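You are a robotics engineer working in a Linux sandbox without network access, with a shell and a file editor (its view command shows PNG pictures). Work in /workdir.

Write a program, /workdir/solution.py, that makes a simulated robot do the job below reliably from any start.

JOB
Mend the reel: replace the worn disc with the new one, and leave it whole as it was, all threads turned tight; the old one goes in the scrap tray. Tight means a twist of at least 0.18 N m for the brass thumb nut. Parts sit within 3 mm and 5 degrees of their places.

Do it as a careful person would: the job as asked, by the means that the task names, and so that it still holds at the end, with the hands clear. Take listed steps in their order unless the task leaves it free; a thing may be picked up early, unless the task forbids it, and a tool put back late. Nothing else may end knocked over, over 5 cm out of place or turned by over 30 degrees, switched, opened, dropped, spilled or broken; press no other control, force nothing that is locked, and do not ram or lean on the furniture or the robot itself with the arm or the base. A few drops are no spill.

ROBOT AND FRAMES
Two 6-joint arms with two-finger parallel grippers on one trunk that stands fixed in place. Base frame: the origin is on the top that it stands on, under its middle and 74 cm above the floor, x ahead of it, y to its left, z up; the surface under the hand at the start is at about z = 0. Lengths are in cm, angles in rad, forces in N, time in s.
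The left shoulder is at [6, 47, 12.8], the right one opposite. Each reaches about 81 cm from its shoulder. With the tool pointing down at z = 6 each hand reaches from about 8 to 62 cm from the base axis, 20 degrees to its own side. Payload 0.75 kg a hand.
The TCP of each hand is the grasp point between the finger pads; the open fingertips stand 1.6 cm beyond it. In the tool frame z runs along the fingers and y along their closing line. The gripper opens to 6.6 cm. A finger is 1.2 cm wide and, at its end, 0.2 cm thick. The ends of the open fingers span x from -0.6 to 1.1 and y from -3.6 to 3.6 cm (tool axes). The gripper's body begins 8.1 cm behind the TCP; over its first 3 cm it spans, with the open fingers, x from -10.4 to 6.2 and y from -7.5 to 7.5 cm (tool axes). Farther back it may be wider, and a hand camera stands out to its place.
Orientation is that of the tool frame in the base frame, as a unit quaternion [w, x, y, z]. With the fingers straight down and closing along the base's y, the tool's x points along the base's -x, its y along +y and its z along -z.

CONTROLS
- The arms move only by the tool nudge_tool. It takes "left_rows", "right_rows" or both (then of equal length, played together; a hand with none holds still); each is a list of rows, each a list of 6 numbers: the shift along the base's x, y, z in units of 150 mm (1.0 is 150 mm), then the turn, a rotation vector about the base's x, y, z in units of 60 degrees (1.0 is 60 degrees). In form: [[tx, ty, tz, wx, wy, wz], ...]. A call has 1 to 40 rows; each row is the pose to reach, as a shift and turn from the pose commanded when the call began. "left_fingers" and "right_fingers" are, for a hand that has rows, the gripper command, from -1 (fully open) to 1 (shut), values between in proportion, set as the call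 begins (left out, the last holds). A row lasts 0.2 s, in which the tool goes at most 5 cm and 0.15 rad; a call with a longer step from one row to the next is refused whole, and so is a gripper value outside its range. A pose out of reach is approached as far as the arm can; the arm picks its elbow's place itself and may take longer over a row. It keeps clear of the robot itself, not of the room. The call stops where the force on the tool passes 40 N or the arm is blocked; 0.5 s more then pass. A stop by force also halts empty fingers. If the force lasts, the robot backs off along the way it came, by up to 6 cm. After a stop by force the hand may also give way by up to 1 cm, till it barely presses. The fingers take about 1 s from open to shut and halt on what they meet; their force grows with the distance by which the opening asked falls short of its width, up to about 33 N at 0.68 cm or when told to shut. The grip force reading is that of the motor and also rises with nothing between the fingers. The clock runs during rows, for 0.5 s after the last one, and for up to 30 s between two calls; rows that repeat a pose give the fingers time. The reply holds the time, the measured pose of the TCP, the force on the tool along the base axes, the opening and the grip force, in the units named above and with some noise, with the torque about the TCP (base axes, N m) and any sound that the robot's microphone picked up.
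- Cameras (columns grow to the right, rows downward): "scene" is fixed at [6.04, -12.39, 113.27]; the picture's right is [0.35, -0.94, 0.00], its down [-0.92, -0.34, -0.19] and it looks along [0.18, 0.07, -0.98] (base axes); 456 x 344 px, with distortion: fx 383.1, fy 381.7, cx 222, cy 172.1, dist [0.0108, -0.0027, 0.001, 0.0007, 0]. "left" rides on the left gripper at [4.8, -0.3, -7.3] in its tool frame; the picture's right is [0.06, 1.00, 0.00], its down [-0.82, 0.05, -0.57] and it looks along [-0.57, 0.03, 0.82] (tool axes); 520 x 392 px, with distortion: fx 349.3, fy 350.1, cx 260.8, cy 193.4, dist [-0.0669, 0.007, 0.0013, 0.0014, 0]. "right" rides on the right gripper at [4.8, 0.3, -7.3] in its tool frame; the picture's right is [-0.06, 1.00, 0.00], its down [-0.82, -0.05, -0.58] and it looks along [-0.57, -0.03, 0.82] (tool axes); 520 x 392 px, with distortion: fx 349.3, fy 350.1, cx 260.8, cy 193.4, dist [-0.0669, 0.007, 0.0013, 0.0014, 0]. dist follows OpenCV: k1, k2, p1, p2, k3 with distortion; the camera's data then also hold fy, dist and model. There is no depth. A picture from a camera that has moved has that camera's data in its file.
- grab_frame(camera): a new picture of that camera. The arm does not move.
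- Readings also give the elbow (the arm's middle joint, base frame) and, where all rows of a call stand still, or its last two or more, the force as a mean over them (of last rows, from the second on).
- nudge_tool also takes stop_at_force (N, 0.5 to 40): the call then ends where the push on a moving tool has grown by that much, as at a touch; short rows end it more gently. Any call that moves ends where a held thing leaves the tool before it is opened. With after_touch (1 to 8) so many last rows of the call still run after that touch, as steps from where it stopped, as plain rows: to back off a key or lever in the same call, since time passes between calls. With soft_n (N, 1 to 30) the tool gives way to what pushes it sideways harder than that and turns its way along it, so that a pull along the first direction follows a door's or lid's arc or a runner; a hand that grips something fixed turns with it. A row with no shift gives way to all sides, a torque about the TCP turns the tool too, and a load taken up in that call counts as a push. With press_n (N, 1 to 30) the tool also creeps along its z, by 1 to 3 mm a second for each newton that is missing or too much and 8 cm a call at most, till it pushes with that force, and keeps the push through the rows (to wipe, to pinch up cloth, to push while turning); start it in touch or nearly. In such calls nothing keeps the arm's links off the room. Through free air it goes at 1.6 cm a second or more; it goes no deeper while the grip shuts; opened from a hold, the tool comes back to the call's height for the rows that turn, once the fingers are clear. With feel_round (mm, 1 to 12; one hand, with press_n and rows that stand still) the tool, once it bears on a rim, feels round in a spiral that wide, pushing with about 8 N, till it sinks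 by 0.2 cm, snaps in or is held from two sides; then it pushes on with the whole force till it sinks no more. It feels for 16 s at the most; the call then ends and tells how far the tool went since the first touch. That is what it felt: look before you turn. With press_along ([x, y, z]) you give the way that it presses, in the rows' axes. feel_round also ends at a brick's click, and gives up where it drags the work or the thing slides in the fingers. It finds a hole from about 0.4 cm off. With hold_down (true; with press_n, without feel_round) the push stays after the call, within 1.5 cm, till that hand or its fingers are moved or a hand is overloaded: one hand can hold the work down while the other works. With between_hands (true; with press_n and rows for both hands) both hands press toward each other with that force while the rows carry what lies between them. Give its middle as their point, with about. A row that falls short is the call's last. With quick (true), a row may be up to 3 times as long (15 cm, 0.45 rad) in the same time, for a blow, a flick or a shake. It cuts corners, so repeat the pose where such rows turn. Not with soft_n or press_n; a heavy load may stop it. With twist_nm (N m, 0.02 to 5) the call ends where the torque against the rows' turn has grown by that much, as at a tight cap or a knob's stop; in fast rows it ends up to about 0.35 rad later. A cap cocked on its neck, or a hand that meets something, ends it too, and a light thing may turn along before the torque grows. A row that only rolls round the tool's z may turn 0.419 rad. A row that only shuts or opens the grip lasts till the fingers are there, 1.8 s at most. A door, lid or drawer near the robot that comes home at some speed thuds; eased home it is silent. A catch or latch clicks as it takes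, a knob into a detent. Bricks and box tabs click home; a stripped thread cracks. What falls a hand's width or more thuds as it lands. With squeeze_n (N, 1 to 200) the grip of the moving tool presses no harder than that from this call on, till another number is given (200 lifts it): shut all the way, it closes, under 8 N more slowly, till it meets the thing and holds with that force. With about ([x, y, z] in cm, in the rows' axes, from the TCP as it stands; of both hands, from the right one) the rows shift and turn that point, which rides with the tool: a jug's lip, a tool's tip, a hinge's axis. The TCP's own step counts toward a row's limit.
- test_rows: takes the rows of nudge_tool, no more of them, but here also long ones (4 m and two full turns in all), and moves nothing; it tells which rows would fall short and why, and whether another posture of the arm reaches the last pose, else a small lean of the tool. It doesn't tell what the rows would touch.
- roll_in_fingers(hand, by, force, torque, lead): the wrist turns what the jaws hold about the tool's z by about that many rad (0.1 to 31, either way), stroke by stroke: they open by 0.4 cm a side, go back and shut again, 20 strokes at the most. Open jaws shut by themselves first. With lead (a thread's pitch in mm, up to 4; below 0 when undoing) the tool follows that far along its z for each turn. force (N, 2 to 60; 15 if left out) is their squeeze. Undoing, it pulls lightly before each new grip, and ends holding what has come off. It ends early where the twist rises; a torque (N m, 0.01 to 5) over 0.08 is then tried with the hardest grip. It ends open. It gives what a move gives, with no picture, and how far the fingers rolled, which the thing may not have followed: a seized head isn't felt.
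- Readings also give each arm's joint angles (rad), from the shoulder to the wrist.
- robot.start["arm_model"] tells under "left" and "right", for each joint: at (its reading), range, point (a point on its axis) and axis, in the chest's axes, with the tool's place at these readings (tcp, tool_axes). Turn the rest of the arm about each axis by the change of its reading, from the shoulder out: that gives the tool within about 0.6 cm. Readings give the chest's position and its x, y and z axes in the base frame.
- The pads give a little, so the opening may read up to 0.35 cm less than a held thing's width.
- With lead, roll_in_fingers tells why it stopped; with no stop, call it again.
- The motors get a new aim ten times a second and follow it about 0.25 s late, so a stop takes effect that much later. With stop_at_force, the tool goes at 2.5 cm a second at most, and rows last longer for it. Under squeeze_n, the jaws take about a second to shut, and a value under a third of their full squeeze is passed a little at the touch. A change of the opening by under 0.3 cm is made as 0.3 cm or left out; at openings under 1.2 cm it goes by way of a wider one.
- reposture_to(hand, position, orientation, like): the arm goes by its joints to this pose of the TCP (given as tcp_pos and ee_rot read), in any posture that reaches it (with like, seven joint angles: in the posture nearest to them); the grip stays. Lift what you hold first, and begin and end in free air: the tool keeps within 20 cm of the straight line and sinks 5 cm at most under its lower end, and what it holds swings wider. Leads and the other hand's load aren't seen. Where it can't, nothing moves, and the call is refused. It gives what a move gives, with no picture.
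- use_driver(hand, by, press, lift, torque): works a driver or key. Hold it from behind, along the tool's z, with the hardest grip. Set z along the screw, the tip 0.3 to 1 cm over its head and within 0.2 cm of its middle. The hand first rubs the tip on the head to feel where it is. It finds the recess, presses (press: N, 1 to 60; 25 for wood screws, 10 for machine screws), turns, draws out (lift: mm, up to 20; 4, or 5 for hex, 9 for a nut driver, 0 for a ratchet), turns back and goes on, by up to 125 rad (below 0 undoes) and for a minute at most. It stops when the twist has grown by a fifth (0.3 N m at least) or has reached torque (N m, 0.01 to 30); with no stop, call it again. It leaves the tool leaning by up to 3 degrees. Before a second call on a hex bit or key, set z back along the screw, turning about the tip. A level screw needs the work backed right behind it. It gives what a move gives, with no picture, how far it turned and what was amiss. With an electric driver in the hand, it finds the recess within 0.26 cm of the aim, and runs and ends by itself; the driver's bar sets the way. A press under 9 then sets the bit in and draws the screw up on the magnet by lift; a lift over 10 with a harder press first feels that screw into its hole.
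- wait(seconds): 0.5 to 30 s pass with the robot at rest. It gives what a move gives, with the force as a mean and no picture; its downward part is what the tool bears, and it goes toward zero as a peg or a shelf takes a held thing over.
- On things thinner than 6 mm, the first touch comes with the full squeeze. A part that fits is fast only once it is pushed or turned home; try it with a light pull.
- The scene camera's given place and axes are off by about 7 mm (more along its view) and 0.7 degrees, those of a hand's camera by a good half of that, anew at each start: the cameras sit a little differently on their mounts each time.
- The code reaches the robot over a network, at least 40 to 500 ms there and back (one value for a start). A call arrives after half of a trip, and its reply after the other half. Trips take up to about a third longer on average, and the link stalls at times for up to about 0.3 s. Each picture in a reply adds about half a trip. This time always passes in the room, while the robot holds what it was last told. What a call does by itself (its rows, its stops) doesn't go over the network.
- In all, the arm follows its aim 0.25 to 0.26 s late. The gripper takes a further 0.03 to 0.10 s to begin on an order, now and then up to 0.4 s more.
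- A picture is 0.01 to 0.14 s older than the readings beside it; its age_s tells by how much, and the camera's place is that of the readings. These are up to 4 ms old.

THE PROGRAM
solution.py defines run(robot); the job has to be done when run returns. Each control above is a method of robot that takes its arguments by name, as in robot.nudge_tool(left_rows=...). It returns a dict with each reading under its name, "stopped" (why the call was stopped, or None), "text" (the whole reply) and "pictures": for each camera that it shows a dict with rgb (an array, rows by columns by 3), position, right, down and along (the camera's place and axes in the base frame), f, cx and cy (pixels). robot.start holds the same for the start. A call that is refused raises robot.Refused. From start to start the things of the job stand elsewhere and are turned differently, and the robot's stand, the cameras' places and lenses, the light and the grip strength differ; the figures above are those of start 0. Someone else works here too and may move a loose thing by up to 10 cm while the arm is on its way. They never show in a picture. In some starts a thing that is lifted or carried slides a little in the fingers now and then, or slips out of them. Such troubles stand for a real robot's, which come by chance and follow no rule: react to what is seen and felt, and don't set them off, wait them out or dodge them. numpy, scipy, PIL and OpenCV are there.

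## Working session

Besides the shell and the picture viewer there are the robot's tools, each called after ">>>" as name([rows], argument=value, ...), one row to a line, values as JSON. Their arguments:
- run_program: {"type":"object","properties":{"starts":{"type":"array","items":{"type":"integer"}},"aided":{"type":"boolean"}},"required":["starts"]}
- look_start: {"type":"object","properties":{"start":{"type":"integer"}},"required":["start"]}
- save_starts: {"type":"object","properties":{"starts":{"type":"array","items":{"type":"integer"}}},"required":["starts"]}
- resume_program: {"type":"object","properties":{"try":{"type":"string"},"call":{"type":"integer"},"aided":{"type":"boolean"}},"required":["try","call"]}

Start 0 reads:
t: 0.0
left_tcp_pos: [33.43, 11.42, 24.62]
left_ee_rot: [-0.006, 0.003, 1.0, 0.009]
left_wrist_force: [-0.7, 0.3, 0.2]
left_wrist_torque: [0.03, 0.03, 0.01]
left_width: 6.6
left_gripper_force: 0.0
left_joint angles: [0.915, 0.351, 0.0, 1.031, 0.0, 1.782, 0.908]
left_elbow: [15.7, 34.41, 38.88]
right_tcp_pos: [31.37, -16.08, 24.69]
right_ee_rot: [-0.007, -0.004, 1.0, -0.007]
right_wrist_force: [-0.4, 0.7, 0.5]
right_wrist_torque: [-0.04, 0.0, 0.01]
right_width: 6.6
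right_gripper_force: 0.1
right_joint angles: [0.883, 0.157, 0.0, 1.309, 0.002, 1.696, 0.876]
right_elbow: [12.69, -38.8, 41.49]
chest position: [0.02, -0.01, 12.8]
chest axes: [[1.0, -0.0002, 0.0], [0.0002, 1.0, 0.0], [0.0, 0.0, 1.0]]
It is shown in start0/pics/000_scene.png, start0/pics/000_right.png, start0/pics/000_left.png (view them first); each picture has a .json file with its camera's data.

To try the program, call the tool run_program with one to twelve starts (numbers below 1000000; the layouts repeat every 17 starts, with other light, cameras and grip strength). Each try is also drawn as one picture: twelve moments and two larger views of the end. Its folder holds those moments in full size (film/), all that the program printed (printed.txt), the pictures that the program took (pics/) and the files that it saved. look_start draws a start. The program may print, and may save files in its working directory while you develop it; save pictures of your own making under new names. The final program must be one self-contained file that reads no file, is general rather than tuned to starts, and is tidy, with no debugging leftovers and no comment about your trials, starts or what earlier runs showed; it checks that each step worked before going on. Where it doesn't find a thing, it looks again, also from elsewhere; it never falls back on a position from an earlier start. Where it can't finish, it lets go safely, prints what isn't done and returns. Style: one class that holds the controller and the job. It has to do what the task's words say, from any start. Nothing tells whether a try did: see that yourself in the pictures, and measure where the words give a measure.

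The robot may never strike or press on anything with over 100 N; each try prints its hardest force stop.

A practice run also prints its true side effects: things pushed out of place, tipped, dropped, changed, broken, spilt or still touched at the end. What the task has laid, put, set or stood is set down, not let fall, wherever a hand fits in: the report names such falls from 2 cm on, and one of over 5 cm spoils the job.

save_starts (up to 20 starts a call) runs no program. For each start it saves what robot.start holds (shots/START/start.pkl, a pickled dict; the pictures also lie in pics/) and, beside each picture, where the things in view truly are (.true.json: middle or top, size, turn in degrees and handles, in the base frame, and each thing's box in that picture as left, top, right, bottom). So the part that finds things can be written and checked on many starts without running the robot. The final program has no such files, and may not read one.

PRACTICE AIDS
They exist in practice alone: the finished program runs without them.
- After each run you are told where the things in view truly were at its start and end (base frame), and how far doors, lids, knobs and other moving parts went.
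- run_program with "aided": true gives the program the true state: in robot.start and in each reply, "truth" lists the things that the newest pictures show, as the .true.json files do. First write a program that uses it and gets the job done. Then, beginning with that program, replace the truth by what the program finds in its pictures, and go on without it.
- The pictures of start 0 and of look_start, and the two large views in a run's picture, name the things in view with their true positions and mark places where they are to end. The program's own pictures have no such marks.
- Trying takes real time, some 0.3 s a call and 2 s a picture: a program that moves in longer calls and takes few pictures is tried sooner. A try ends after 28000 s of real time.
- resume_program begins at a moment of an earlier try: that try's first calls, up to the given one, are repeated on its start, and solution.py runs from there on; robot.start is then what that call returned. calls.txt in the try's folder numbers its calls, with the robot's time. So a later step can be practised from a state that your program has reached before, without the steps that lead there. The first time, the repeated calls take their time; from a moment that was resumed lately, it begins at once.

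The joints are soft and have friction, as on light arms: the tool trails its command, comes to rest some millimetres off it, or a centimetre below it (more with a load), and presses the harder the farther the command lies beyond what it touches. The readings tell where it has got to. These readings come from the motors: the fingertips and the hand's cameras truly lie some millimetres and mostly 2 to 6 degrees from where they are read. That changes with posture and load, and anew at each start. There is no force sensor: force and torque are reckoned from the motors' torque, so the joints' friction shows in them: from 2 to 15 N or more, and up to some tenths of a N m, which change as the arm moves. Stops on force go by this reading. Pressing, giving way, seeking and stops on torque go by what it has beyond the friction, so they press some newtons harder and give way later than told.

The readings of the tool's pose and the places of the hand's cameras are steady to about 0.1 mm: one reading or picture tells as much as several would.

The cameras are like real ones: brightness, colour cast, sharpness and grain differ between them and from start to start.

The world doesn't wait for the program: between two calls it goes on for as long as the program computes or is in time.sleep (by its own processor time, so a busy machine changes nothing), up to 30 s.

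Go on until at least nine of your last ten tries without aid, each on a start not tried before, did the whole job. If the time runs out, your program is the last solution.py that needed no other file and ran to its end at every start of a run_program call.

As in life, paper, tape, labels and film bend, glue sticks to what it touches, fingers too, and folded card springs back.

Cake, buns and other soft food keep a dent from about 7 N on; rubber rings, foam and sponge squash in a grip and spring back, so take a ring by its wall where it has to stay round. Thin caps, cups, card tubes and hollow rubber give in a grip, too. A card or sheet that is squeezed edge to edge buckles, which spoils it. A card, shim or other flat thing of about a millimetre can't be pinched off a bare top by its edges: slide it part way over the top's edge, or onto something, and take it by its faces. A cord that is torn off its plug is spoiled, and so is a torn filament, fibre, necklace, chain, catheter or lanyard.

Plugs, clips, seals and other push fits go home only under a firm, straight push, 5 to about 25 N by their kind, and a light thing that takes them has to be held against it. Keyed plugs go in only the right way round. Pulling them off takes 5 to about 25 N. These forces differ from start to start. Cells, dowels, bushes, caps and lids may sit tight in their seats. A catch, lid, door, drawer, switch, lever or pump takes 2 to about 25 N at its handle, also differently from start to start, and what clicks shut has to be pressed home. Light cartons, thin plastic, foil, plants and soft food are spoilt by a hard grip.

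```bash
cd /workdir; ls -laR . | head -50; cat start0/pics/*.json; nproc; python3 -c "import cv2, scipy, numpy; print(cv2.__version__, scipy.__version__, numpy.__version__)"
```

```text
.:
total 16
drwxr-xr-x  4 agent agent 4096 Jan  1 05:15 .
drwxr-xr-x 22 root  root  4096 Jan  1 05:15 ..
drwxr-xr-x  2 agent agent 4096 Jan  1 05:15 pics
drwxr-xr-x  3 agent agent 4096 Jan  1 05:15 start0

./pics:
total 8
drwxr-xr-x 2 agent agent 4096 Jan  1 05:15 .
drwxr-xr-x 4 agent agent 4096 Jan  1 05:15 ..

./start0:
total 12
drwxr-xr-x 3 agent agent 4096 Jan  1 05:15 .
drwxr-xr-x 4 agent agent 4096 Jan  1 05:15 ..
drwxr-xr-x 2 agent agent 4096 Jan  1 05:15 pics

./start0/pics:
total 704
drwxr-xr-x 2 agent agent   4096 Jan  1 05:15 .
drwxr-xr-x 3 agent agent   4096 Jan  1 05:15 ..
-rw-r--r-- 1 agent agent    271 Jan  1  1970 000_left.json
-rw-r--r-- 1 agent agent 233361 Jan  1  1970 000_left.png
-rw-r--r-- 1 agent agent    274 Jan  1  1970 000_right.json
-rw-r--r-- 1 agent agent 215192 Jan  1  1970 000_right.png
-rw-r--r-- 1 agent agent    273 Jan  1  1970 000_scene.json
-rw-r--r-- 1 agent agent 249618 Jan  1  1970 000_scene.png
{"position": [28.73, 11.02, 31.95], "right": [-0.055, 0.9983, 0.0173], "down": [0.8241, 0.0356, 0.5654], "along": [0.5639, 0.0452, -0.8246], "f": 349.3, "cx": 260.8, "cy": 193.4, "fy": 350.1, "dist": [-0.0669, 0.007, 0.0013, 0.0014, 0], "model": "radial", "age_s": 0.035}{"position": [26.75, -15.63, 32.05], "right": [0.0514, 0.9986, -0.0156], "down": [0.8251, -0.0336, 0.564], "along": [0.5627, -0.0418, -0.8256], "f": 349.3, "cx": 260.8, "cy": 193.4, "fy": 350.1, "dist": [-0.0669, 0.007, 0.0013, 0.0014, 0], "model": "radial", "age_s": 0.029}{"position": [6.04, -12.39, 113.27], "right": [0.3465, -0.9381, 0.0], "down": [-0.9202, -0.3399, -0.1943], "along": [0.1823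, 0.0673, -0.9809], "f": 383.1, "cx": 222.0, "cy": 172.1, "fy": 381.7, "dist": [0.0108, -0.0027, 0.001, 0.0007, 0], "model": "radial", "age_s": 0.069}2
4.12.0 1.16.1 2.3.5
```

View /workdir/start0/pics/000_scene.png

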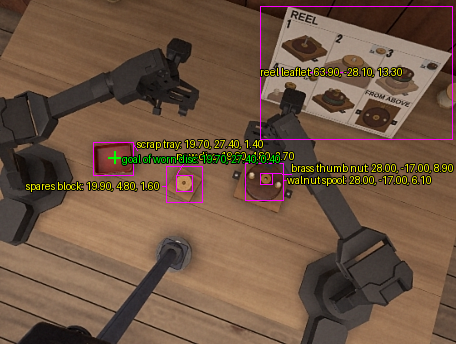

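View /workdir/start0/pics/000_right.png

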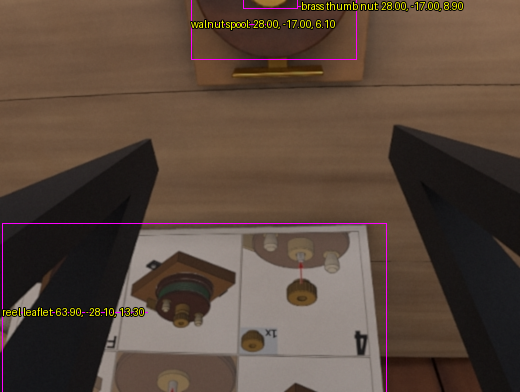

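View /workdir/start0/pics/000_left.png

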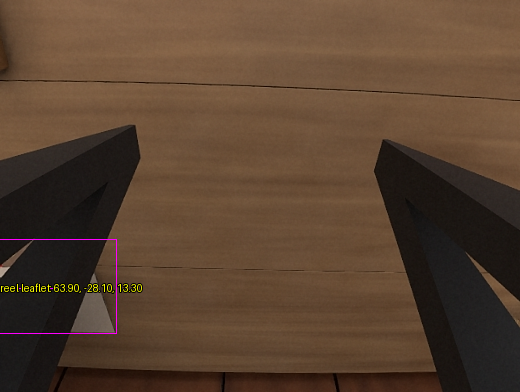

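>>> save_starts(starts=[0,1,2,3,4,5,6,7,8,9,10,11,12,13,14,15,16])

```text
shots/0: start.pkl, pics/000_scene.true.json, pics/000_right.true.json, pics/000_left.true.json
shots/1: start.pkl, pics/000_scene.true.json, pics/000_right.true.json, pics/000_left.true.json
shots/2: start.pkl, pics/000_scene.true.json, pics/000_right.true.json, pics/000_left.true.json
shots/3: start.pkl, pics/000_scene.true.json, pics/000_right.true.json, pics/000_left.true.json
shots/4: start.pkl, pics/000_scene.true.json, pics/000_right.true.json, pics/000_left.true.json
shots/5: start.pkl, pics/000_scene.true.json, pics/000_right.true.json, pics/000_left.true.json
shots/6: start.pkl, pics/000_scene.true.json, pics/000_right.true.json, pics/000_left.true.json
shots/7: start.pkl, pics/000_scene.true.json, pics/000_right.true.json, pics/000_left.true.json
shots/8: start.pkl, pics/000_scene.true.json, pics/000_right.true.json, pics/000_left.true.json
shots/9: start.pkl, pics/000_scene.true.json, pics/000_right.true.json, pics/000_left.true.json
shots/10: start.pkl, pics/000_scene.true.json, pics/000_right.true.json, pics/000_left.true.json
shots/11: start.pkl, pics/000_scene.true.json, pics/000_right.true.json, pics/000_left.true.json
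shots/12: start.pkl, pics/000_scene.true.json, pics/000_right.true.json, pics/000_left.true.json
shots/13: start.pkl, pics/000_scene.true.json, pics/000_right.true.json, pics/000_left.true.json
shots/14: start.pkl, pics/000_scene.true.json, pics/000_right.true.json, pics/000_left.true.json
shots/15: start.pkl, pics/000_scene.true.json, pics/000_right.true.json, pics/000_left.true.json
shots/16: start.pkl, pics/000_scene.true.json, pics/000_right.true.json, pics/000_left.true.json
```

```bash
cd /workdir; ls shots/0 shots/0/pics; cat shots/0/pics/*.true.json; python3 -c "
import pickle
d=pickle.load(open('shots/0/start.pkl','rb'))
for k,v in d.items():
    if k!='pictures': print(k, v)
for k,v in d['pictures'].items():
    print(k,{a:(b if a!='rgb' else b.shape) for a,b in v.items()})
"
```

```text
shots/0:
pics
start.pkl

shots/0/pics:
000_left.json
000_left.png
000_left.true.json
000_right.json
000_right.png
000_right.true.json
000_scene.json
000_scene.png
000_scene.true.json
{"time_s": 0.0, "things": [{"name": "new disc", "centre": [19.9, 4.8, 2.7], "size": [4.8, 4.8, 0.9], "yaw": -99.0, "tilt": 0, "foot_top_z": [2.2, 3.1]}, {"name": "walnut spool", "centre": [28.0, -17.0, 6.1], "size": [10.4, 10.4, 5.0], "yaw": -90.0, "tilt": 0, "foot_top_z": [3.6, 8.6]}, {"name": "brass thumb nut", "centre": [28.0, -17.0, 8.9], "size": [3.0, 3.0, 1.8], "yaw": -90.0, "tilt": 0, "foot_top_z": [8.0, 9.8]}, {"name": "scrap", "top": [19.7, 27.4, 0.4], "size": [10.4, 8.4], "yaw": -63.0}, {"name": "spares block", "centre": [19.9, 4.8, 1.6], "size": [8.0, 8.0, 3.2], "yaw": -99.0, "tilt": 0, "foot_top_z": [0.0, 3.2]}, {"name": "scrap tray", "centre": [19.7, 27.4, 1.4], "size": [11.0, 9.0, 2.8], "yaw": -63.0, "tilt": 0, "foot_top_z": [0.0, 2.8]}, {"name": "reel leaflet", "centre": [63.9, -28.1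, 13.3], "size": [42.0, 19.3, 26.5], "yaw": -88.0, "tilt": 0, "foot_top_z": [0.0, 26.5], "box": [-9, 239, 116, 333]}]}{"time_s": 0.0, "things": [{"name": "new disc", "centre": [19.9, 4.8, 2.7], "size": [4.8, 4.8, 0.9], "yaw": -99.0, "tilt": 0, "foot_top_z": [2.2, 3.1]}, {"name": "walnut spool", "centre": [28.0, -17.0, 6.1], "size": [10.4, 10.4, 5.0], "yaw": -90.0, "tilt": 0, "foot_top_z": [3.6, 8.6], "box": [191, -13, 356, 59]}, {"name": "brass thumb nut", "centre": [28.0, -17.0, 8.9], "size": [3.0, 3.0, 1.8], "yaw": -90.0, "tilt": 0, "foot_top_z": [8.0, 9.8], "box": [243, -14, 297, 8]}, {"name": "scrap", "top": [19.7, 27.4, 0.4], "size": [10.4, 8.4], "yaw": -63.0}, {"name": "spares block", "centre": [19.9, 4.8, 1.6], "size": [8.0, 8.0, 3.2], "yaw": -99.0, "tilt": 0, "foot_top_z": [0.0, 3.2]}, {"name": "scrap tray", "centre": [19.7, 27.4, 1.4], "size": [11.0, 9.0, 2.8], "yaw": -63.0, "tilt": 0, "foot_top_z": [0.0, 2.8]}, {"name": "reel leaflet", "centre": [63.9, -28.1, 13.3], "size": [42.0, 19.3, 26.5], "yaw": -88.0, "tilt": 0, "foot_top_z": [0.0, 26.5], "box": [2, 223, 386, 400]}]}{"time_s": 0.0, "things": [{"name": "new disc", "centre": [19.9, 4.8, 2.7], "size": [4.8, 4.8, 0.9], "yaw": -99.0, "tilt": 0, "foot_top_z": [2.2, 3.1], "box": [176, 175, 192, 191]}, {"name": "walnut spool", "centre": [28.0, -17.0, 6.1], "size": [10.4, 10.4, 5.0], "yaw": -90.0, "tilt": 0, "foot_top_z": [3.6, 8.6], "box": [245, 163, 283, 200]}, {"name": "brass thumb nut", "centre": [28.0, -17.0, 8.9], "size": [3.0, 3.0, 1.8], "yaw": -90.0, "tilt": 0, "foot_top_z": [8.0, 9.8], "box": [260, 173, 272, 184]}, {"name": "scrap", "top": [19.7, 27.4, 0.4], "size": [10.4, 8.4], "yaw": -63.0}, {"name": "spares block", "centre": [19.9, 4.8, 1.6], "size": [8.0, 8.0, 3.2], "yaw": -99.0, "tilt": 0, "foot_top_z":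 [0.0, 3.2], "box": [166, 166, 202, 202]}, {"name": "scrap tray", "centre": [19.7, 27.4, 1.4], "size": [11.0, 9.0, 2.8], "yaw": -63.0, "tilt": 0, "foot_top_z": [0.0, 2.8], "box": [93, 142, 133, 175]}, {"name": "reel leaflet", "centre": [63.9, -28.1, 13.3], "size": [42.0, 19.3, 26.5], "yaw": -88.0, "tilt": 0, "foot_top_z": [0.0, 26.5], "box": [260, 6, 452, 139]}]}stopped None
text t: 0.0
left_tcp_pos: [33.43, 11.42, 24.62]
left_ee_rot: [-0.006, 0.003, 1.0, 0.009]
left_wrist_force: [-0.7, 0.3, 0.2]
left_wrist_torque: [0.03, 0.03, 0.01]
left_width: 6.6
left_gripper_force: 0.0
left_joint angles: [0.915, 0.351, 0.0, 1.031, 0.0, 1.782, 0.908]
left_elbow: [15.7, 34.41, 38.88]
right_tcp_pos: [31.37, -16.08, 24.69]
right_ee_rot: [-0.007, -0.004, 1.0, -0.007]
right_wrist_force: [-0.4, 0.7, 0.5]
right_wrist_torque: [-0.04, 0.0, 0.01]
right_width: 6.6
right_gripper_force: 0.1
right_joint angles: [0.883, 0.157, 0.0, 1.309, 0.002, 1.696, 0.876]
right_elbow: [12.69, -38.8, 41.49]
chest position: [0.02, -0.01, 12.8]
chest axes: [[1.0, -0.0002, 0.0], [0.0002, 1.0, 0.0], [0.0, 0.0, 1.0]]
t 0.0
left_tcp_pos [33.43, 11.42, 24.62]
left_ee_rot [-0.006, 0.003, 1.0, 0.009]
left_wrist_force [-0.7, 0.3, 0.2]
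left_wrist_torque [0.03, 0.03, 0.01]
left_width 6.6
left_gripper_force 0.0
left_joint angles [0.915, 0.351, 0.0, 1.031, 0.0, 1.782, 0.908]
left_elbow [15.7, 34.41, 38.88]
right_tcp_pos [31.37, -16.08, 24.69]
right_ee_rot [-0.007, -0.004, 1.0, -0.007]
right_wrist_force [-0.4, 0.7, 0.5]
right_wrist_torque [-0.04, 0.0, 0.01]
right_width 6.6
right_gripper_force 0.1
right_joint angles [0.883, 0.157, 0.0, 1.309, 0.002, 1.696, 0.876]
right_elbow [12.69, -38.8, 41.49]
chest position [0.02, -0.01, 12.8]
chest axes [[1.0, -0.0002, 0.0], [0.0002, 1.0, 0.0], [0.0, 0.0, 1.0]]
arm_model {'left': {'at': [0.91403, 0.35011, 0.00017, 1.03097, 0.0, 1.78181, 0.90722], 'range': [[-3.05433, 3.05433], [-1.81514, 1.22173], [0.0, 0.0], [0.03491, 3.10669], [-3.05433, 3.05433], [-1.8326, 2.19911], [-3.05433, 3.05433]], 'point': [[6.0, 47.0, -4.8], [6.0, 47.0, 0.0], [6.0, 47.0, 0.0], [15.7, 34.42, 26.14], [27.69, 18.86, 29.91], [33.69, 11.09, 31.8], [33.55, 11.26, 21.32]], 'axis': [[0.0, 0.0, -1.0], [0.792, 0.6105, 0.0], [0.0, 0.0, 0.0], [0.792, 0.6105, 0.0], [-0.5996, 0.7778, -0.1885], [0.792, 0.6105, 0.0], [0.0131, -0.0169, 0.9998]], 'slides': [False, False, False, False, False, False, False], 'tcp': [33.43, 11.42, 11.83], 'tool_axes': [[-0.9999, 0.0059, 0.0124], [0.0061, 0.9998, 0.0168], [-0.0123, 0.0169, -0.9998]]}, 'right': {'at': [0.88296, 0.15708, 0.0, 1.30865, 0.00209, 1.69629, 0.87546], 'range': [[-3.05433, 3.05433], [-1.81514, 1.22173], [0.0, 0.0], [0.03491, 3.10669], [-3.05433, 3.05433], [-1.8326, 2.19911], [-3.05433, 3.05433]], 'point': [[6.0, -47.0, -4.8], [6.0, -47.0, 0.0], [6.0, -47.0, 0.0], [12.71, -38.83, 28.7], [25.34, -23.46, 30.8], [31.65, -15.78, 31.85], [31.5, -15.93, 21.38]], 'axis': [[0.0, 0.0, 1.0], [-0.7726, 0.6348, 0.0], [0.0, 0.0, 0.0], [-0.7726, 0.6348, 0.0], [0.6313, 0.7684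, 0.1048], [-0.7728, 0.6347, 0.0021], [-0.0146, -0.0144, -0.9998]], 'slides': [False, False, False, False, False, False, False], 'tcp': [31.37, -16.07, 11.88], 'tool_axes': [[-0.9999, -0.007, 0.0139], [-0.0072, 0.9999, -0.0143], [-0.0138, -0.0144, -0.9998]]}}
scene {'position': array([  6.04, -12.39, 113.27]), 'right': array([ 0.3465, -0.9381,  0.    ]), 'down': array([-0.9202, -0.3399, -0.1943]), 'along': array([ 0.1823,  0.0673, -0.9809]), 'f': 383.1, 'cx': 222.0, 'cy': 172.1, 'fy': 381.7, 'dist': array([ 0.0108, -0.0027,  0.001 ,  0.0007,  0.    ]), 'model': 'radial', 'age_s': 0.069, 'rgb': (344, 456, 3)}
right {'position': array([ 26.75, -15.63,  32.05]), 'right': array([ 0.0514,  0.9986, -0.0156]), 'down': array([ 0.8251, -0.0336,  0.564 ]), 'along': array([ 0.5627, -0.0418, -0.8256]), 'f': 349.3, 'cx': 260.8, 'cy': 193.4, 'fy': 350.1, 'dist': array([-0.0669,  0.007 ,  0.0013,  0.0014,  0.    ]), 'model': 'radial', 'age_s': 0.029, 'rgb': (392, 520, 3)}
left {'position': array([28.73, 11.02, 31.95]), 'right': array([-0.055 ,  0.9983,  0.0173]), 'down': array([0.8241, 0.0356, 0.5654]), 'along': array([ 0.5639,  0.0452, -0.8246]), 'f': 349.3, 'cx': 260.8, 'cy': 193.4, 'fy': 350.1, 'dist': array([-0.0669,  0.007 ,  0.0013,  0.0014,  0.    ]), 'model': 'radial', 'age_s': 0.035, 'rgb': (392, 520, 3)}
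```

```bash
cd /workdir; python3 -c "
import json
for s in range(17):
    d=json.load(open(f'shots/{s}/pics/000_scene.true.json'))
    print(s, json.dumps(d)[:1500])
"
```

```text
0 {"time_s": 0.0, "things": [{"name": "new disc", "centre": [19.9, 4.8, 2.7], "size": [4.8, 4.8, 0.9], "yaw": -99.0, "tilt": 0, "foot_top_z": [2.2, 3.1], "box": [176, 175, 192, 191]}, {"name": "walnut spool", "centre": [28.0, -17.0, 6.1], "size": [10.4, 10.4, 5.0], "yaw": -90.0, "tilt": 0, "foot_top_z": [3.6, 8.6], "box": [245, 163, 283, 200]}, {"name": "brass thumb nut", "centre": [28.0, -17.0, 8.9], "size": [3.0, 3.0, 1.8], "yaw": -90.0, "tilt": 0, "foot_top_z": [8.0, 9.8], "box": [260, 173, 272, 184]}, {"name": "scrap", "top": [19.7, 27.4, 0.4], "size": [10.4, 8.4], "yaw": -63.0}, {"name": "spares block", "centre": [19.9, 4.8, 1.6], "size": [8.0, 8.0, 3.2], "yaw": -99.0, "tilt": 0, "foot_top_z": [0.0, 3.2], "box": [166, 166, 202, 202]}, {"name": "scrap tray", "centre": [19.7, 27.4, 1.4], "size": [11.0, 9.0, 2.8], "yaw": -63.0, "tilt": 0, "foot_top_z": [0.0, 2.8], "box": [93, 142, 133, 175]}, {"name": "reel leaflet", "centre": [63.9, -28.1, 13.3], "size": [42.0, 19.3, 26.5], "yaw": -88.0, "tilt": 0, "foot_top_z": [0.0, 26.5], "box": [260, 6, 452, 139]}]}
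1 {"time_s": 0.0, "things": [{"name": "new disc", "centre": [10.8, 6.0, 2.7], "size": [4.8, 4.8, 0.9], "yaw": -91.0, "tilt": 0, "foot_top_z": [2.2, 3.1], "box": [166, 194, 181, 208]}, {"name": "walnut spool", "centre": [8.0, -22.0, 6.1], "size": [10.4, 10.4, 5.0], "yaw": -90.0, "tilt": 0, "foot_top_z": [3.6, 8.6], "box": [202, 247, 241, 287]}, {"name": "brass thumb nut", "centre": [8.0, -22.0, 8.9], "size": [3.0, 3.0, 1.8], "yaw": -90.0, "tilt": 0, "foot_top_z": [8.0, 9.8], "box": [215, 254, 227, 266]}, {"name": "scrap", "top": [3.6, 24.2, 0.4], "size": [10.4, 8.4], "yaw": -121.0}, {"name": "reel leaflet", "centre": [41.8, -36.3, 13.3], "size": [42.0, 19.3, 26.5], "yaw": -74.0, "tilt": 0, "foot_top_z": [0.0, 26.5], "box": [263, 150, 459, 314]}, {"name": "spool of line", "centre": [51.5, 45.0, 3.0], "size": [6.0, 6.0, 6.0], "yaw": 0.0, "tilt": 0, "foot_top_z": [0.0, 6.0], "box": [198, 82, 213, 103]}, {"name": "reel grease can", "centre": [53.5, 55.0, 2.5], "size": [6.8, 6.8, 5.0], "yaw": -14.0, "tilt": 0, "foot_top_z": [0.0, 5.0], "box": [187, 71, 203, 90]}]}
2 {"time_s": 0.0, "things": [{"name": "new disc", "centre": [26.7, -1.9, 2.7], "size": [4.8, 4.8, 0.9], "yaw": -108.0, "tilt": 0, "foot_top_z": [2.2, 3.1], "box": [202, 163, 214, 173]}, {"name": "walnut spool", "centre": [23.0, -32.0, 6.1], "size": [10.4, 10.4, 5.0], "yaw": -90.0, "tilt": 0, "foot_top_z": [3.6, 8.6], "box": [206, 209, 235, 239]}, {"name": "brass thumb nut", "centre": [23.0, -32.0, 8.9], "size": [3.0, 3.0, 1.8], "yaw": -90.0, "tilt": 0, "foot_top_z": [8.0, 9.8], "box": [216, 213, 225, 222]}, {"name": "scrap", "top": [17.7, 14.1, 0.4], "size": [10.4, 8.4], "yaw": -113.0}, {"name": "reel leaflet", "centre": [57.4, -36.4, 13.3], "size": [42.0, 19.3, 26.5], "yaw": -71.0, "tilt": 0, "foot_top_z": [0.0, 26.5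], "box": [256, 132, 381, 271]}, {"name": "reel grease can", "centre": [68.5, 45.0, 2.5], "size": [6.8, 6.8, 5.0], "yaw": -14.0, "tilt": 0, "foot_top_z": [0.0, 5.0], "box": [255, 74, 270, 90]}, {"name": "spool of line", "centre": [66.5, 35.0, 3.0], "size": [6.0, 6.0, 6.0], "yaw": 0.0, "tilt": 0, "foot_top_z": [0.0, 6.0], "box": [259, 85, 273, 104]}]}
3 {"time_s": 0.0, "things": [{"name": "new disc", "centre": [19.2, 4.4, 2.7], "size": [4.8, 4.8, 0.9], "yaw": -98.0, "tilt": 0, "foot_top_z": [2.2, 3.1], "box": [193, 161, 208, 175]}, {"name": "walnut spool", "centre": [13.0, -22.0, 6.1], "size": [10.4, 10.4, 5.0], "yaw": -90.0, "tilt": 0, "foot_top_z": [3.6, 8.6], "box": [263, 174, 297, 208]}, {"name": "brass thumb nut", "centre": [13.0, -22.0, 8.9], "size": [3.0, 3.0, 1.8], "yaw": -90.0, "tilt": 0, "foot_top_z": [8.0, 9.8], "box": [277, 181, 287, 191]}, {"name": "scrap", "top": [2.7, 24.8, 0.4], "size": [10.4, 8.4], "yaw": -93.0}, {"name": "reel leaflet", "centre": [36.6, -34.7, 13.3], "size": [42.0, 19.3, 26.5], "yaw": -100.0, "tilt": 0, "foot_top_z": [0.0, 26.5], "box": [253, 63, 411, 173]}, {"name": "spool of line", "centre": [56.5, 45.0, 3.0], "size": [6.0, 6.0, 6.0], "yaw": 0.0, "tilt": 0, "foot_top_z": [0.0, 6.0], "box": [88, 49, 109, 73]}, {"name": "reel grease can", "centre": [58.5, 55.0, 2.5], "size": [6.8, 6.8, 5.0], "yaw": -14.0, "tilt": 0, "foot_top_z": [0.0, 5.0], "box": [61, 45, 84, 67]}, {"name": "spool of line", "centre": [58.5, -67.0, 3.0], "size": [6.0, 6.0, 6.0], "yaw": 14.0, "tilt": 0, "foot_top_z": [0.0, 6.0], "box": [402, 70, 426, 94]}]}
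4 {"time_s": 0.0, "things": [{"name": "new disc", "centre": [12.8, -1.2, 2.7], "size": [4.8, 4.8, 0.9], "yaw": -60.0, "tilt": 0, "foot_top_z": [2.2, 3.1], "box": [197, 172, 211, 184]}, {"name": "walnut spool", "centre": [13.0, -27.0, 6.1], "size": [10.4, 10.4, 5.0], "yaw": -90.0, "tilt": 0, "foot_top_z": [3.6, 8.6], "box": [227, 209, 256, 245]}, {"name": "brass thumb nut", "centre": [13.0, -27.0, 8.9], "size": [3.0, 3.0, 1.8], "yaw": -90.0, "tilt": 0, "foot_top_z": [8.0, 9.8], "box": [240, 213, 251, 223]}, {"name": "reel leaflet", "centre": [34.5, -49.0, 13.3], "size": [42.0, 19.3, 26.5], "yaw": -89.0, "tilt": 0, "foot_top_z": [0.0, 26.5], "box": [278, 158, 459, 349]}, {"name": "spool of line", "centre": [56.5, 40.0, 3.0], "size": [6.0, 6.0, 6.0], "yaw": 0.0, "tilt": 0, "foot_top_z": [0.0, 6.0], "box": [243, 79, 257, 97]}, {"name": "reel grease can", "centre": [58.5, 50.0, 2.5], "size": [6.8, 6.8, 5.0], "yaw": -14.0, "tilt": 0, "foot_top_z": [0.0, 5.0], "box": [234, 70, 249, 86]}, {"name": "spool of line", "centre": [58.5, -72.0, 3.0], "size": [6.0, 6.0, 6.0], "yaw": 14.0, "tilt": 0, "foot_top_z": [0.0, 6.0]}]}
5 {"time_s": 0.0, "things": [{"name": "new disc", "centre": [36.0, -5.0, 2.7], "size": [4.8, 4.8, 0.9], "yaw": -76.0, "tilt": 0, "foot_top_z": [2.2, 3.1], "box": [230, 187, 245, 201]}, {"name": "walnut spool", "centre": [28.0, -37.0, 6.1], "size": [10.4, 10.4, 5.0], "yaw": -90.0, "tilt": 0, "foot_top_z": [3.6, 8.6], "box": [322, 167, 357, 200]}, {"name": "brass thumb nut", "centre": [28.0, -37.0, 8.9], "size": [3.0, 3.0, 1.8], "yaw": -90.0, "tilt": 0, "foot_top_z": [8.0, 9.8], "box": [337, 173, 348, 183]}, {"name": "scrap", "top": [32.9, -17.6, 0.4], "size": [10.4, 8.4], "yaw": 18.0}, {"name": "scrap tray", "centre": [32.9, -17.6, 1.4], "size": [11.0, 9.0, 2.8], "yaw":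 18.0, "tilt": 0, "foot_top_z": [0.0, 2.8], "box": [257, 173, 297, 213]}, {"name": "reel leaflet", "centre": [61.0, -38.4, 13.3], "size": [42.0, 19.3, 26.5], "yaw": -104.0, "tilt": 0, "foot_top_z": [0.0, 26.5], "box": [240, 46, 376, 138]}, {"name": "reel grease can", "centre": [73.5, 40.0, 2.5], "size": [6.8, 6.8, 5.0], "yaw": -14.0, "tilt": 0, "foot_top_z": [0.0, 5.0], "box": [69, 128, 94, 152]}]}
6 {"time_s": 0.0, "things": [{"name": "new disc", "centre": [36.2, -4.7, 2.7], "size": [4.8, 4.8, 0.9], "yaw": -91.0, "tilt": 0, "foot_top_z": [2.2, 3.1], "box": [161, 173, 178, 187]}, {"name": "walnut spool", "centre": [28.0, -27.0, 6.1], "size": [10.4, 10.4, 5.0], "yaw": -90.0, "tilt": 0, "foot_top_z": [3.6, 8.6], "box": [226, 129, 263, 161]}, {"name": "brass thumb nut", "centre": [28.0, -27.0, 8.9], "size": [3.0, 3.0, 1.8], "yaw": -90.0, "tilt": 0, "foot_top_z": [8.0, 9.8], "box": [239, 130, 250, 141]}, {"name": "scrap", "top": [21.7, 21.6, 0.4], "size": [10.4, 8.4], "yaw": -117.0}, {"name": "reel leaflet", "centre": [51.6, -40.6, 13.3], "size": [42.0, 19.3, 26.5], "yaw": -87.0, "tilt": 0, "foot_top_z": [0.0, 26.5], "box": [150, 9, 272, 151]}, {"name": "scrap tray", "centre": [21.7, 21.6, 1.4], "size": [11.0, 9.0, 2.8], "yaw": -117.0, "tilt": 0, "foot_top_z": [0.0, 2.8], "box": [103, 249, 160, 299]}, {"name": "spares block", "centre": [36.2, -4.7, 1.6], "size": [8.0, 8.0, 3.2], "yaw": -91.0, "tilt": 0, "foot_top_z": [0.0, 3.2], "box": [150, 170, 191, 201]}]}
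7 {"time_s": 0.0, "things": [{"name": "new disc", "centre": [12.0, -10.9, 2.7], "size": [4.8, 4.8, 0.9], "yaw": -123.0, "tilt": 0, "foot_top_z": [2.2, 3.1], "box": [171, 151, 187, 165]}, {"name": "walnut spool", "centre": [23.0, -32.0, 6.1], "size": [10.4, 10.4, 5.0], "yaw": -90.0, "tilt": 0, "foot_top_z": [3.6, 8.6], "box": [216, 182, 252, 219]}, {"name": "brass thumb nut", "centre": [23.0, -32.0, 8.9], "size": [3.0, 3.0, 1.8], "yaw": -90.0, "tilt": 0, "foot_top_z": [8.0, 9.8], "box": [229, 189, 239, 199]}, {"name": "scrap", "top": [28.1, -15.2, 0.4], "size": [10.4, 8.4], "yaw": -115.0}, {"name": "reel leaflet", "centre": [51.6, -39.2, 13.3], "size": [42.0, 19.3, 26.5], "yaw": -78.0, "tilt": 0, "foot_top_z": [0.0, 26.5], "box": [268, 94, 426, 279]}, {"name": "scrap tray", "centre": [28.1, -15.2, 1.4], "size": [11.0, 9.0, 2.8], "yaw": -115.0, "tilt": 0, "foot_top_z": [0.0, 2.8], "box": [216, 142, 248, 176]}, {"name": "spares block", "centre": [12.0, -10.9, 1.6], "size": [8.0, 8.0, 3.2], "yaw": -123.0, "tilt": 0, "foot_top_z": [0.0, 3.2], "box": [164, 147, 192, 170]}]}
8 {"time_s": 0.0, "things": [{"name": "new disc", "centre": [27.2, -1.1, 2.7], "size": [4.8, 4.8, 0.9], "yaw": -104.0, "tilt": 0, "foot_top_z": [2.2, 3.1], "box": [188, 168, 201, 180]}, {"name": "walnut spool", "centre": [28.0, -37.0, 6.1], "size": [10.4, 10.4, 5.0], "yaw": -90.0, "tilt": 0, "foot_top_z": [3.6, 8.6], "box": [270, 178, 299, 206]}, {"name": "brass thumb nut", "centre": [28.0, -37.0, 8.9], "size": [3.0, 3.0, 1.8], "yaw": -90.0, "tilt": 0, "foot_top_z": [8.0, 9.8], "box": [282, 184, 291, 193]}, {"name": "scrap", "top": [28.7, -18.6, 0.4], "size": [10.4, 8.4], "yaw": 8.0}, {"name": "reel leaflet", "centre": [50.7, -57.3, 13.3], "size": [42.0, 19.3, 26.5], "yaw": -88.0, "tilt": 0, "foot_top_z": [0.0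, 26.5], "box": [288, 100, 432, 187]}, {"name": "scrap tray", "centre": [28.7, -18.6, 1.4], "size": [11.0, 9.0, 2.8], "yaw": 8.0, "tilt": 0, "foot_top_z": [0.0, 2.8], "box": [225, 167, 250, 197]}]}
9 {"time_s": 0.0, "things": [{"name": "new disc", "centre": [10.8, 1.8, 2.7], "size": [4.8, 4.8, 0.9], "yaw": -78.0, "tilt": 0, "foot_top_z": [2.2, 3.1], "box": [203, 192, 217, 206]}, {"name": "walnut spool", "centre": [13.0, -27.0, 6.1], "size": [10.4, 10.4, 5.0], "yaw": -90.0, "tilt": 0, "foot_top_z": [3.6, 8.6], "box": [283, 187, 317, 221]}, {"name": "brass thumb nut", "centre": [13.0, -27.0, 8.9], "size": [3.0, 3.0, 1.8], "yaw": -90.0, "tilt": 0, "foot_top_z": [8.0, 9.8], "box": [297, 195, 307, 205]}, {"name": "scrap", "top": [23.4, 16.7, 0.4], "size": [10.4, 8.4], "yaw": -126.0}, {"name": "reel leaflet", "centre": [46.5, -38.5, 13.3], "size": [42.0, 19.3, 26.5], "yaw": -80.0, "tilt": 0, "foot_top_z": [0.0, 26.5], "box": [278, 66, 427, 147]}, {"name": "spool of line", "centre": [56.5, 40.0, 3.0], "size": [6.0, 6.0, 6.0], "yaw": 0.0, "tilt": 0, "foot_top_z": [0.0, 6.0], "box": [118, 53, 137, 76]}, {"name": "reel grease can", "centre": [58.5, 50.0, 2.5], "size": [6.8, 6.8, 5.0], "yaw": -14.0, "tilt": 0, "foot_top_z": [0.0, 5.0], "box": [91, 46, 113, 69]}, {"name": "scrap tray", "centre": [23.4, 16.7, 1.4], "size": [11.0, 9.0, 2.8], "yaw": -126.0, "tilt": 0, "foot_top_z": [0.0, 2.8], "box": [153, 139, 193, 178]}]}
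10 {"time_s": 0.0, "things": [{"name": "new disc", "centre": [29.2, 0.5, 2.7], "size": [4.8, 4.8, 0.9], "yaw": -107.0, "tilt": 0, "foot_top_z": [2.2, 3.1], "box": [147, 176, 166, 191]}, {"name": "walnut spool", "centre": [23.0, -22.0, 6.1], "size": [10.4, 10.4, 5.0], "yaw": -90.0, "tilt": 0, "foot_top_z": [3.6, 8.6], "box": [222, 142, 257, 175]}, {"name": "brass thumb nut", "centre": [23.0, -22.0, 8.9], "size": [3.0, 3.0, 1.8], "yaw": -90.0, "tilt": 0, "foot_top_z": [8.0, 9.8], "box": [237, 141, 249, 151]}, {"name": "scrap", "top": [9.6, 21.2, 0.4], "size": [10.4, 8.4], "yaw": -92.0}, {"name": "spares block", "centre": [29.2, 0.5, 1.6], "size": [8.0, 8.0, 3.2], "yaw": -107.0, "tilt": 0, "foot_top_z": [0.0, 3.2], "box": [139, 175, 176, 204]}, {"name": "reel leaflet", "centre": [52.5, -37.9, 13.3], "size": [42.0, 19.3, 26.5], "yaw": -74.0, "tilt": 0, "foot_top_z": [0.0, 26.5], "box": [161, 10, 284, 147]}, {"name": "scrap tray", "centre": [9.6, 21.2, 1.4], "size": [11.0, 9.0, 2.8], "yaw": -92.0, "tilt": 0, "foot_top_z": [0.0, 2.8], "box": [80, 251, 146, 309]}]}
11 {"time_s": 0.0, "things": [{"name": "new disc", "centre": [14.7, -14.4, 2.7], "size": [4.8, 4.8, 0.9], "yaw": -124.0, "tilt": 0, "foot_top_z": [2.2, 3.1], "box": [279, 194, 296, 209]}, {"name": "walnut spool", "centre": [28.0, -37.0, 6.1], "size": [10.4, 10.4, 5.0], "yaw": -90.0, "tilt": 0, "foot_top_z": [3.6, 8.6], "box": [334, 130, 371, 165]}, {"name": "brass thumb nut", "centre": [28.0, -37.0, 8.9], "size": [3.0, 3.0, 1.8], "yaw": -90.0, "tilt": 0, "foot_top_z": [8.0, 9.8], "box": [351, 137, 362, 148]}, {"name": "scrap", "top": [26.6, 11.8, 0.4], "size": [10.4, 8.4], "yaw": -82.0}, {"name": "reel leaflet", "centre": [59.1, -35.2, 13.3], "size": [42.0, 19.3, 26.5], "yaw": -100.0, "tilt": 0, "foot_top_z": [0.0, 26.5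], "box": [258, -1, 418, 93]}, {"name": "spares block", "centre": [14.7, -14.4, 1.6], "size": [8.0, 8.0, 3.2], "yaw": -124.0, "tilt": 0, "foot_top_z": [0.0, 3.2], "box": [269, 185, 303, 220]}, {"name": "reel grease can", "centre": [73.5, 40.0, 2.5], "size": [6.8, 6.8, 5.0], "yaw": -14.0, "tilt": 0, "foot_top_z": [0.0, 5.0], "box": [83, 44, 108, 70]}, {"name": "spool of line", "centre": [71.5, 30.0, 3.0], "size": [6.0, 6.0, 6.0], "yaw": 0.0, "tilt": 0, "foot_top_z": [0.0, 6.0], "box": [113, 44, 136, 70]}]}
12 {"time_s": 0.0, "things": [{"name": "new disc", "centre": [28.9, 9.5, 2.7], "size": [4.8, 4.8, 0.9], "yaw": -94.0, "tilt": 0, "foot_top_z": [2.2, 3.1], "box": [147, 164, 167, 184]}, {"name": "walnut spool", "centre": [28.0, -27.0, 6.1], "size": [10.4, 10.4, 5.0], "yaw": -90.0, "tilt": 0, "foot_top_z": [3.6, 8.6], "box": [287, 159, 333, 204]}, {"name": "brass thumb nut", "centre": [28.0, -27.0, 8.9], "size": [3.0, 3.0, 1.8], "yaw": -90.0, "tilt": 0, "foot_top_z": [8.0, 9.8], "box": [305, 171, 320, 185]}, {"name": "scrap", "top": [32.0, 22.2, 0.4], "size": [10.4, 8.4], "yaw": -112.0}, {"name": "spares block", "centre": [28.9, 9.5, 1.6], "size": [8.0, 8.0, 3.2], "yaw": -94.0, "tilt": 0, "foot_top_z": [0.0, 3.2], "box": [139, 157, 176, 193]}, {"name": "scrap tray", "centre": [32.0, 22.2, 1.4], "size": [11.0, 9.0, 2.8], "yaw": -112.0, "tilt": 0, "foot_top_z": [0.0, 2.8], "box": [79, 141, 135, 185]}, {"name": "reel leaflet", "centre": [63.4, -32.4, 13.3], "size": [42.0, 19.3, 26.5], "yaw": -93.0, "tilt": 0, "foot_top_z": [0.0, 26.5], "box": [244, -7, 453, 90]}]}
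13 {"time_s": 0.0, "things": [{"name": "new disc", "centre": [15.3, -5.2, 2.7], "size": [4.8, 4.8, 0.9], "yaw": -125.0, "tilt": 0, "foot_top_z": [2.2, 3.1], "box": [231, 229, 248, 246]}, {"name": "walnut spool", "centre": [28.0, -27.0, 6.1], "size": [10.4, 10.4, 5.0], "yaw": -90.0, "tilt": 0, "foot_top_z": [3.6, 8.6], "box": [225, 136, 259, 171]}, {"name": "brass thumb nut", "centre": [28.0, -27.0, 8.9], "size": [3.0, 3.0, 1.8], "yaw": -90.0, "tilt": 0, "foot_top_z": [8.0, 9.8], "box": [238, 144, 248, 155]}, {"name": "scrap", "top": [30.3, -8.6, 0.4], "size": [10.4, 8.4], "yaw": -48.0}, {"name": "reel leaflet", "centre": [62.0, -37.1, 13.3], "size": [42.0, 19.3, 26.5], "yaw": -110.0, "tilt": 0, "foot_top_z": [0.0, 26.5], "box": [83, -6, 239, 139]}]}
14 {"time_s": 0.0, "things": [{"name": "new disc", "centre": [23.5, -14.4, 2.7], "size": [4.8, 4.8, 0.9], "yaw": -96.0, "tilt": 0, "foot_top_z": [2.2, 3.1], "box": [199, 169, 213, 183]}, {"name": "walnut spool", "centre": [28.0, -37.0, 6.1], "size": [10.4, 10.4, 5.0], "yaw": -90.0, "tilt": 0, "foot_top_z": [3.6, 8.6], "box": [206, 97, 237, 128]}, {"name": "brass thumb nut", "centre": [28.0, -37.0, 8.9], "size": [3.0, 3.0, 1.8], "yaw": -90.0, "tilt": 0, "foot_top_z": [8.0, 9.8], "box": [217, 102, 226, 111]}, {"name": "scrap", "top": [22.1, 11.6, 0.4], "size": [10.4, 8.4], "yaw": -74.0}, {"name": "reel leaflet", "centre": [52.7, -41.0, 13.3], "size": [42.0, 19.3, 26.5], "yaw": -103.0, "tilt": 0, "foot_top_z": [0.0, 26.5], "box": [95, -6, 216, 141]}, {"name": "spares block", "centre": [23.5, -14.4, 1.6], "size": [8.0, 8.0, 3.2], "yaw": -96.0, "tilt": 0, "foot_top_z": [0.0, 3.2], "box": [190, 162, 222, 194]}]}
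15 {"time_s": 0.0, "things": [{"name": "new disc", "centre": [28.2, -0.8, 2.7], "size": [4.8, 4.8, 0.9], "yaw": -94.0, "tilt": 0, "foot_top_z": [2.2, 3.1], "box": [203, 157, 212, 165]}, {"name": "walnut spool", "centre": [23.0, -32.0, 6.1], "size": [10.4, 10.4, 5.0], "yaw": -90.0, "tilt": 0, "foot_top_z": [3.6, 8.6], "box": [199, 202, 228, 232]}, {"name": "brass thumb nut", "centre": [23.0, -32.0, 8.9], "size": [3.0, 3.0, 1.8], "yaw": -90.0, "tilt": 0, "foot_top_z": [8.0, 9.8], "box": [209, 206, 218, 214]}, {"name": "scrap", "top": [21.5, -12.8, 0.4], "size": [10.4, 8.4], "yaw": 161.0}, {"name": "reel leaflet", "centre": [55.0, -34.9, 13.3], "size": [42.0, 19.3, 26.5], "yaw": -70.0, "tilt": 0, "foot_top_z": [0.0, 26.5], "box": [244, 124, 367, 266]}, {"name": "scrap tray", "centre": [21.5, -12.8, 1.4], "size": [11.0, 9.0, 2.8], "yaw": 161.0, "tilt": 0, "foot_top_z": [0.0, 2.8], "box": [182, 175, 212, 198]}]}
16 {"time_s": 0.0, "things": [{"name": "new disc", "centre": [15.7, 0.5, 2.7], "size": [4.8, 4.8, 0.9], "yaw": -55.0, "tilt": 0, "foot_top_z": [2.2, 3.1], "box": [217, 197, 233, 213]}, {"name": "walnut spool", "centre": [13.0, -22.0, 6.1], "size": [10.4, 10.4, 5.0], "yaw": -90.0, "tilt": 0, "foot_top_z": [3.6, 8.6], "box": [275, 220, 314, 259]}, {"name": "brass thumb nut", "centre": [13.0, -22.0, 8.9], "size": [3.0, 3.0, 1.8], "yaw": -90.0, "tilt": 0, "foot_top_z": [8.0, 9.8], "box": [291, 228, 302, 240]}, {"name": "reel leaflet", "centre": [33.5, -36.9, 13.3], "size": [42.0, 19.3, 26.5], "yaw": -98.0, "tilt": 0, "foot_top_z": [0.0, 26.5], "box": [286, 112, 459, 271]}, {"name": "spool of line", "centre": [56.5, 45.0, 3.0], "size": [6.0, 6.0, 6.0], "yaw": 0.0, "tilt": 0, "foot_top_z": [0.0, 6.0], "box": [153, 55, 171, 79]}, {"name": "reel grease can", "centre": [58.5,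 55.0, 2.5], "size": [6.8, 6.8, 5.0], "yaw": -14.0, "tilt": 0, "foot_top_z": [0.0, 5.0], "box": [132, 44, 152, 67]}]}
```

```bash
cd /workdir; mkdir -p viz; python3 -c "
import pickle, numpy as np, cv2
ims=[]
for s in range(17):
    d=pickle.load(open(f'shots/{s}/start.pkl','rb'))
    im=d['pictures']['scene']['rgb'][:,:,::-1].copy()
    print(s, im.shape, d['pictures']['scene']['position'], d['pictures']['scene']['f'], d['pictures']['right']['rgb'].shape, d['pictures']['right']['f'], d['left_tcp_pos'], d['right_tcp_pos'], d['arm_model']['right']['point'][0], d['arm_model']['left']['point'][0], d['chest position'])
    cv2.putText(im,str(s),(5,20),0,0.7,(0,255,255),2)
    ims.append(im)
ims.append(np.zeros_like(ims[0]))
cv2.imwrite('viz/sc_a.png',np.vstack([np.hstack(ims[i:i+3]) for i in (0,3,6)]))
cv2.imwrite('viz/sc_b.png',np.vstack([np.hstack(ims[i:i+3]) for i in (9,12,15)]))
"
```

```text
0 (344, 456, 3) [  6.04 -12.39 113.27] 383.1 (392, 520, 3) 349.3 [33.43, 11.42, 24.62] [31.37, -16.08, 24.69] [6.0, -47.0, -4.8] [6.0, 47.0, -4.8] [0.02, -0.01, 12.8]
1 (344, 456, 3) [-22.11 -60.37 101.2 ] 380.0 (392, 520, 3) 349.3 [30.04, 47.07, 32.39] [25.37, -33.33, 36.4] [6.0, -47.0, -4.8] [6.0, 47.0, -4.8] [-0.01, -0.01, 12.79]
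2 (344, 456, 3) [  -6.6  -127.    146.48] 472.7 (392, 520, 3) 349.3 [39.69, 46.87, 30.37] [34.66, -46.04, 31.07] [6.0, -47.0, -4.8] [6.0, 47.0, -4.8] [-0.0, -0.0, 12.79]
3 (344, 456, 3) [-35.71  -7.5  147.84] 472.7 (392, 520, 3) 349.3 [39.49, 46.93, 23.97] [32.81, -40.75, 24.87] [6.0, -47.0, -4.8] [6.0, 47.0, -4.8] [-0.01, -0.0, 12.8]
4 (344, 456, 3) [-25.35 -82.14  92.04] 368.4 (392, 520, 3) 349.3 [39.63, 46.94, 27.15] [37.68, -42.88, 27.87] [6.0, -47.0, -4.8] [6.0, 47.0, -4.8] [-0.01, -0.01, 12.8]
5 (344, 456, 3) [ -6.07  15.4  110.33] 354.1 (392, 520, 3) 349.3 [39.68, 46.94, 29.98] [24.33, -37.32, 30.8] [6.0, -47.0, -4.8] [6.0, 47.0, -4.8] [0.01, 0.0, 12.8]
6 (344, 456, 3) [-32.02  51.69  88.42] 446.3 (392, 520, 3) 349.3 [30.05, 47.1, 32.41] [28.06, -31.09, 33.02] [6.0, -47.0, -4.8] [6.0, 47.0, -4.8] [0.01, 0.01, 12.79]
7 (344, 456, 3) [ -1.33 -95.66 124.76] 472.7 (392, 520, 3) 349.3 [30.01, 46.86, 32.38] [25.15, -33.52, 36.8] [6.0, -47.0, -4.8] [6.0, 47.0, -4.8] [0.0, 0.01, 12.81]
8 (344, 456, 3) [-12.08 -23.77 123.06] 318.2 (392, 520, 3) 349.3 [30.03, 46.92, 32.4] [31.78, -48.68, 33.63] [6.0, -47.0, -4.8] [6.0, 47.0, -4.8] [-0.02, 0.01, 12.79]
9 (344, 456, 3) [-32.68 -10.2  150.68] 472.7 (392, 520, 3) 349.3 [30.0, 47.1, 31.01] [28.43, -43.02, 31.58] [6.0, -47.0, -4.8] [6.0, 47.0, -4.8] [-0.02, 0.01, 12.8]
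10 (344, 456, 3) [-45.91  33.81  77.87] 427.6 (392, 520, 3) 349.3 [28.76, 2.12, 24.51] [31.16, -27.98, 33.32] [6.0, -47.0, -4.8] [6.0, 47.0, -4.8] [0.01, -0.0, 12.8]
11 (344, 456, 3) [ -4.32   8.16 116.93] 384.9 (392, 520, 3) 349.3 [39.64, 47.1, 28.56] [30.71, -40.76, 29.06] [6.0, -47.0, -4.8] [6.0, 47.0, -4.8] [-0.0, 0.0, 12.8]
12 (344, 456, 3) [  6.86  -9.52 108.71] 440.1 (392, 520, 3) 349.3 [34.82, 5.56, 24.48] [30.34, -28.86, 33.91] [6.0, -47.0, -4.8] [6.0, 47.0, -4.8] [0.01, -0.0, 12.8]
13 (344, 456, 3) [ 11.52   8.15 117.77] 390.4 (392, 520, 3) 349.3 [30.05, 46.93, 32.41] [29.43, -43.15, 33.75] [6.0, -47.0, -4.8] [6.0, 47.0, -4.8] [-0.0, 0.01, 12.79]
14 (344, 456, 3) [ -5.7   35.59 145.7 ] 472.7 (392, 520, 3) 349.3 [30.05, 46.9, 32.38] [29.36, -38.26, 35.0] [6.0, -47.0, -4.8] [6.0, 47.0, -4.8] [-0.02, -0.0, 12.8]
15 (344, 456, 3) [  -2.31 -133.61  136.67] 472.7 (392, 520, 3) 349.3 [30.03, 46.9, 32.24] [30.19, -38.04, 32.83] [6.0, -47.0, -4.8] [6.0, 47.0, -4.8] [0.01, 0.02, 12.8]
16 (344, 456, 3) [-33.49 -20.46 112.65] 410.2 (392, 520, 3) 349.3 [30.01, 46.9, 32.39] [28.81, -30.4, 35.89] [6.0, -47.0, -4.8] [6.0, 47.0, -4.8] [-0.01, -0.01, 12.8]
```

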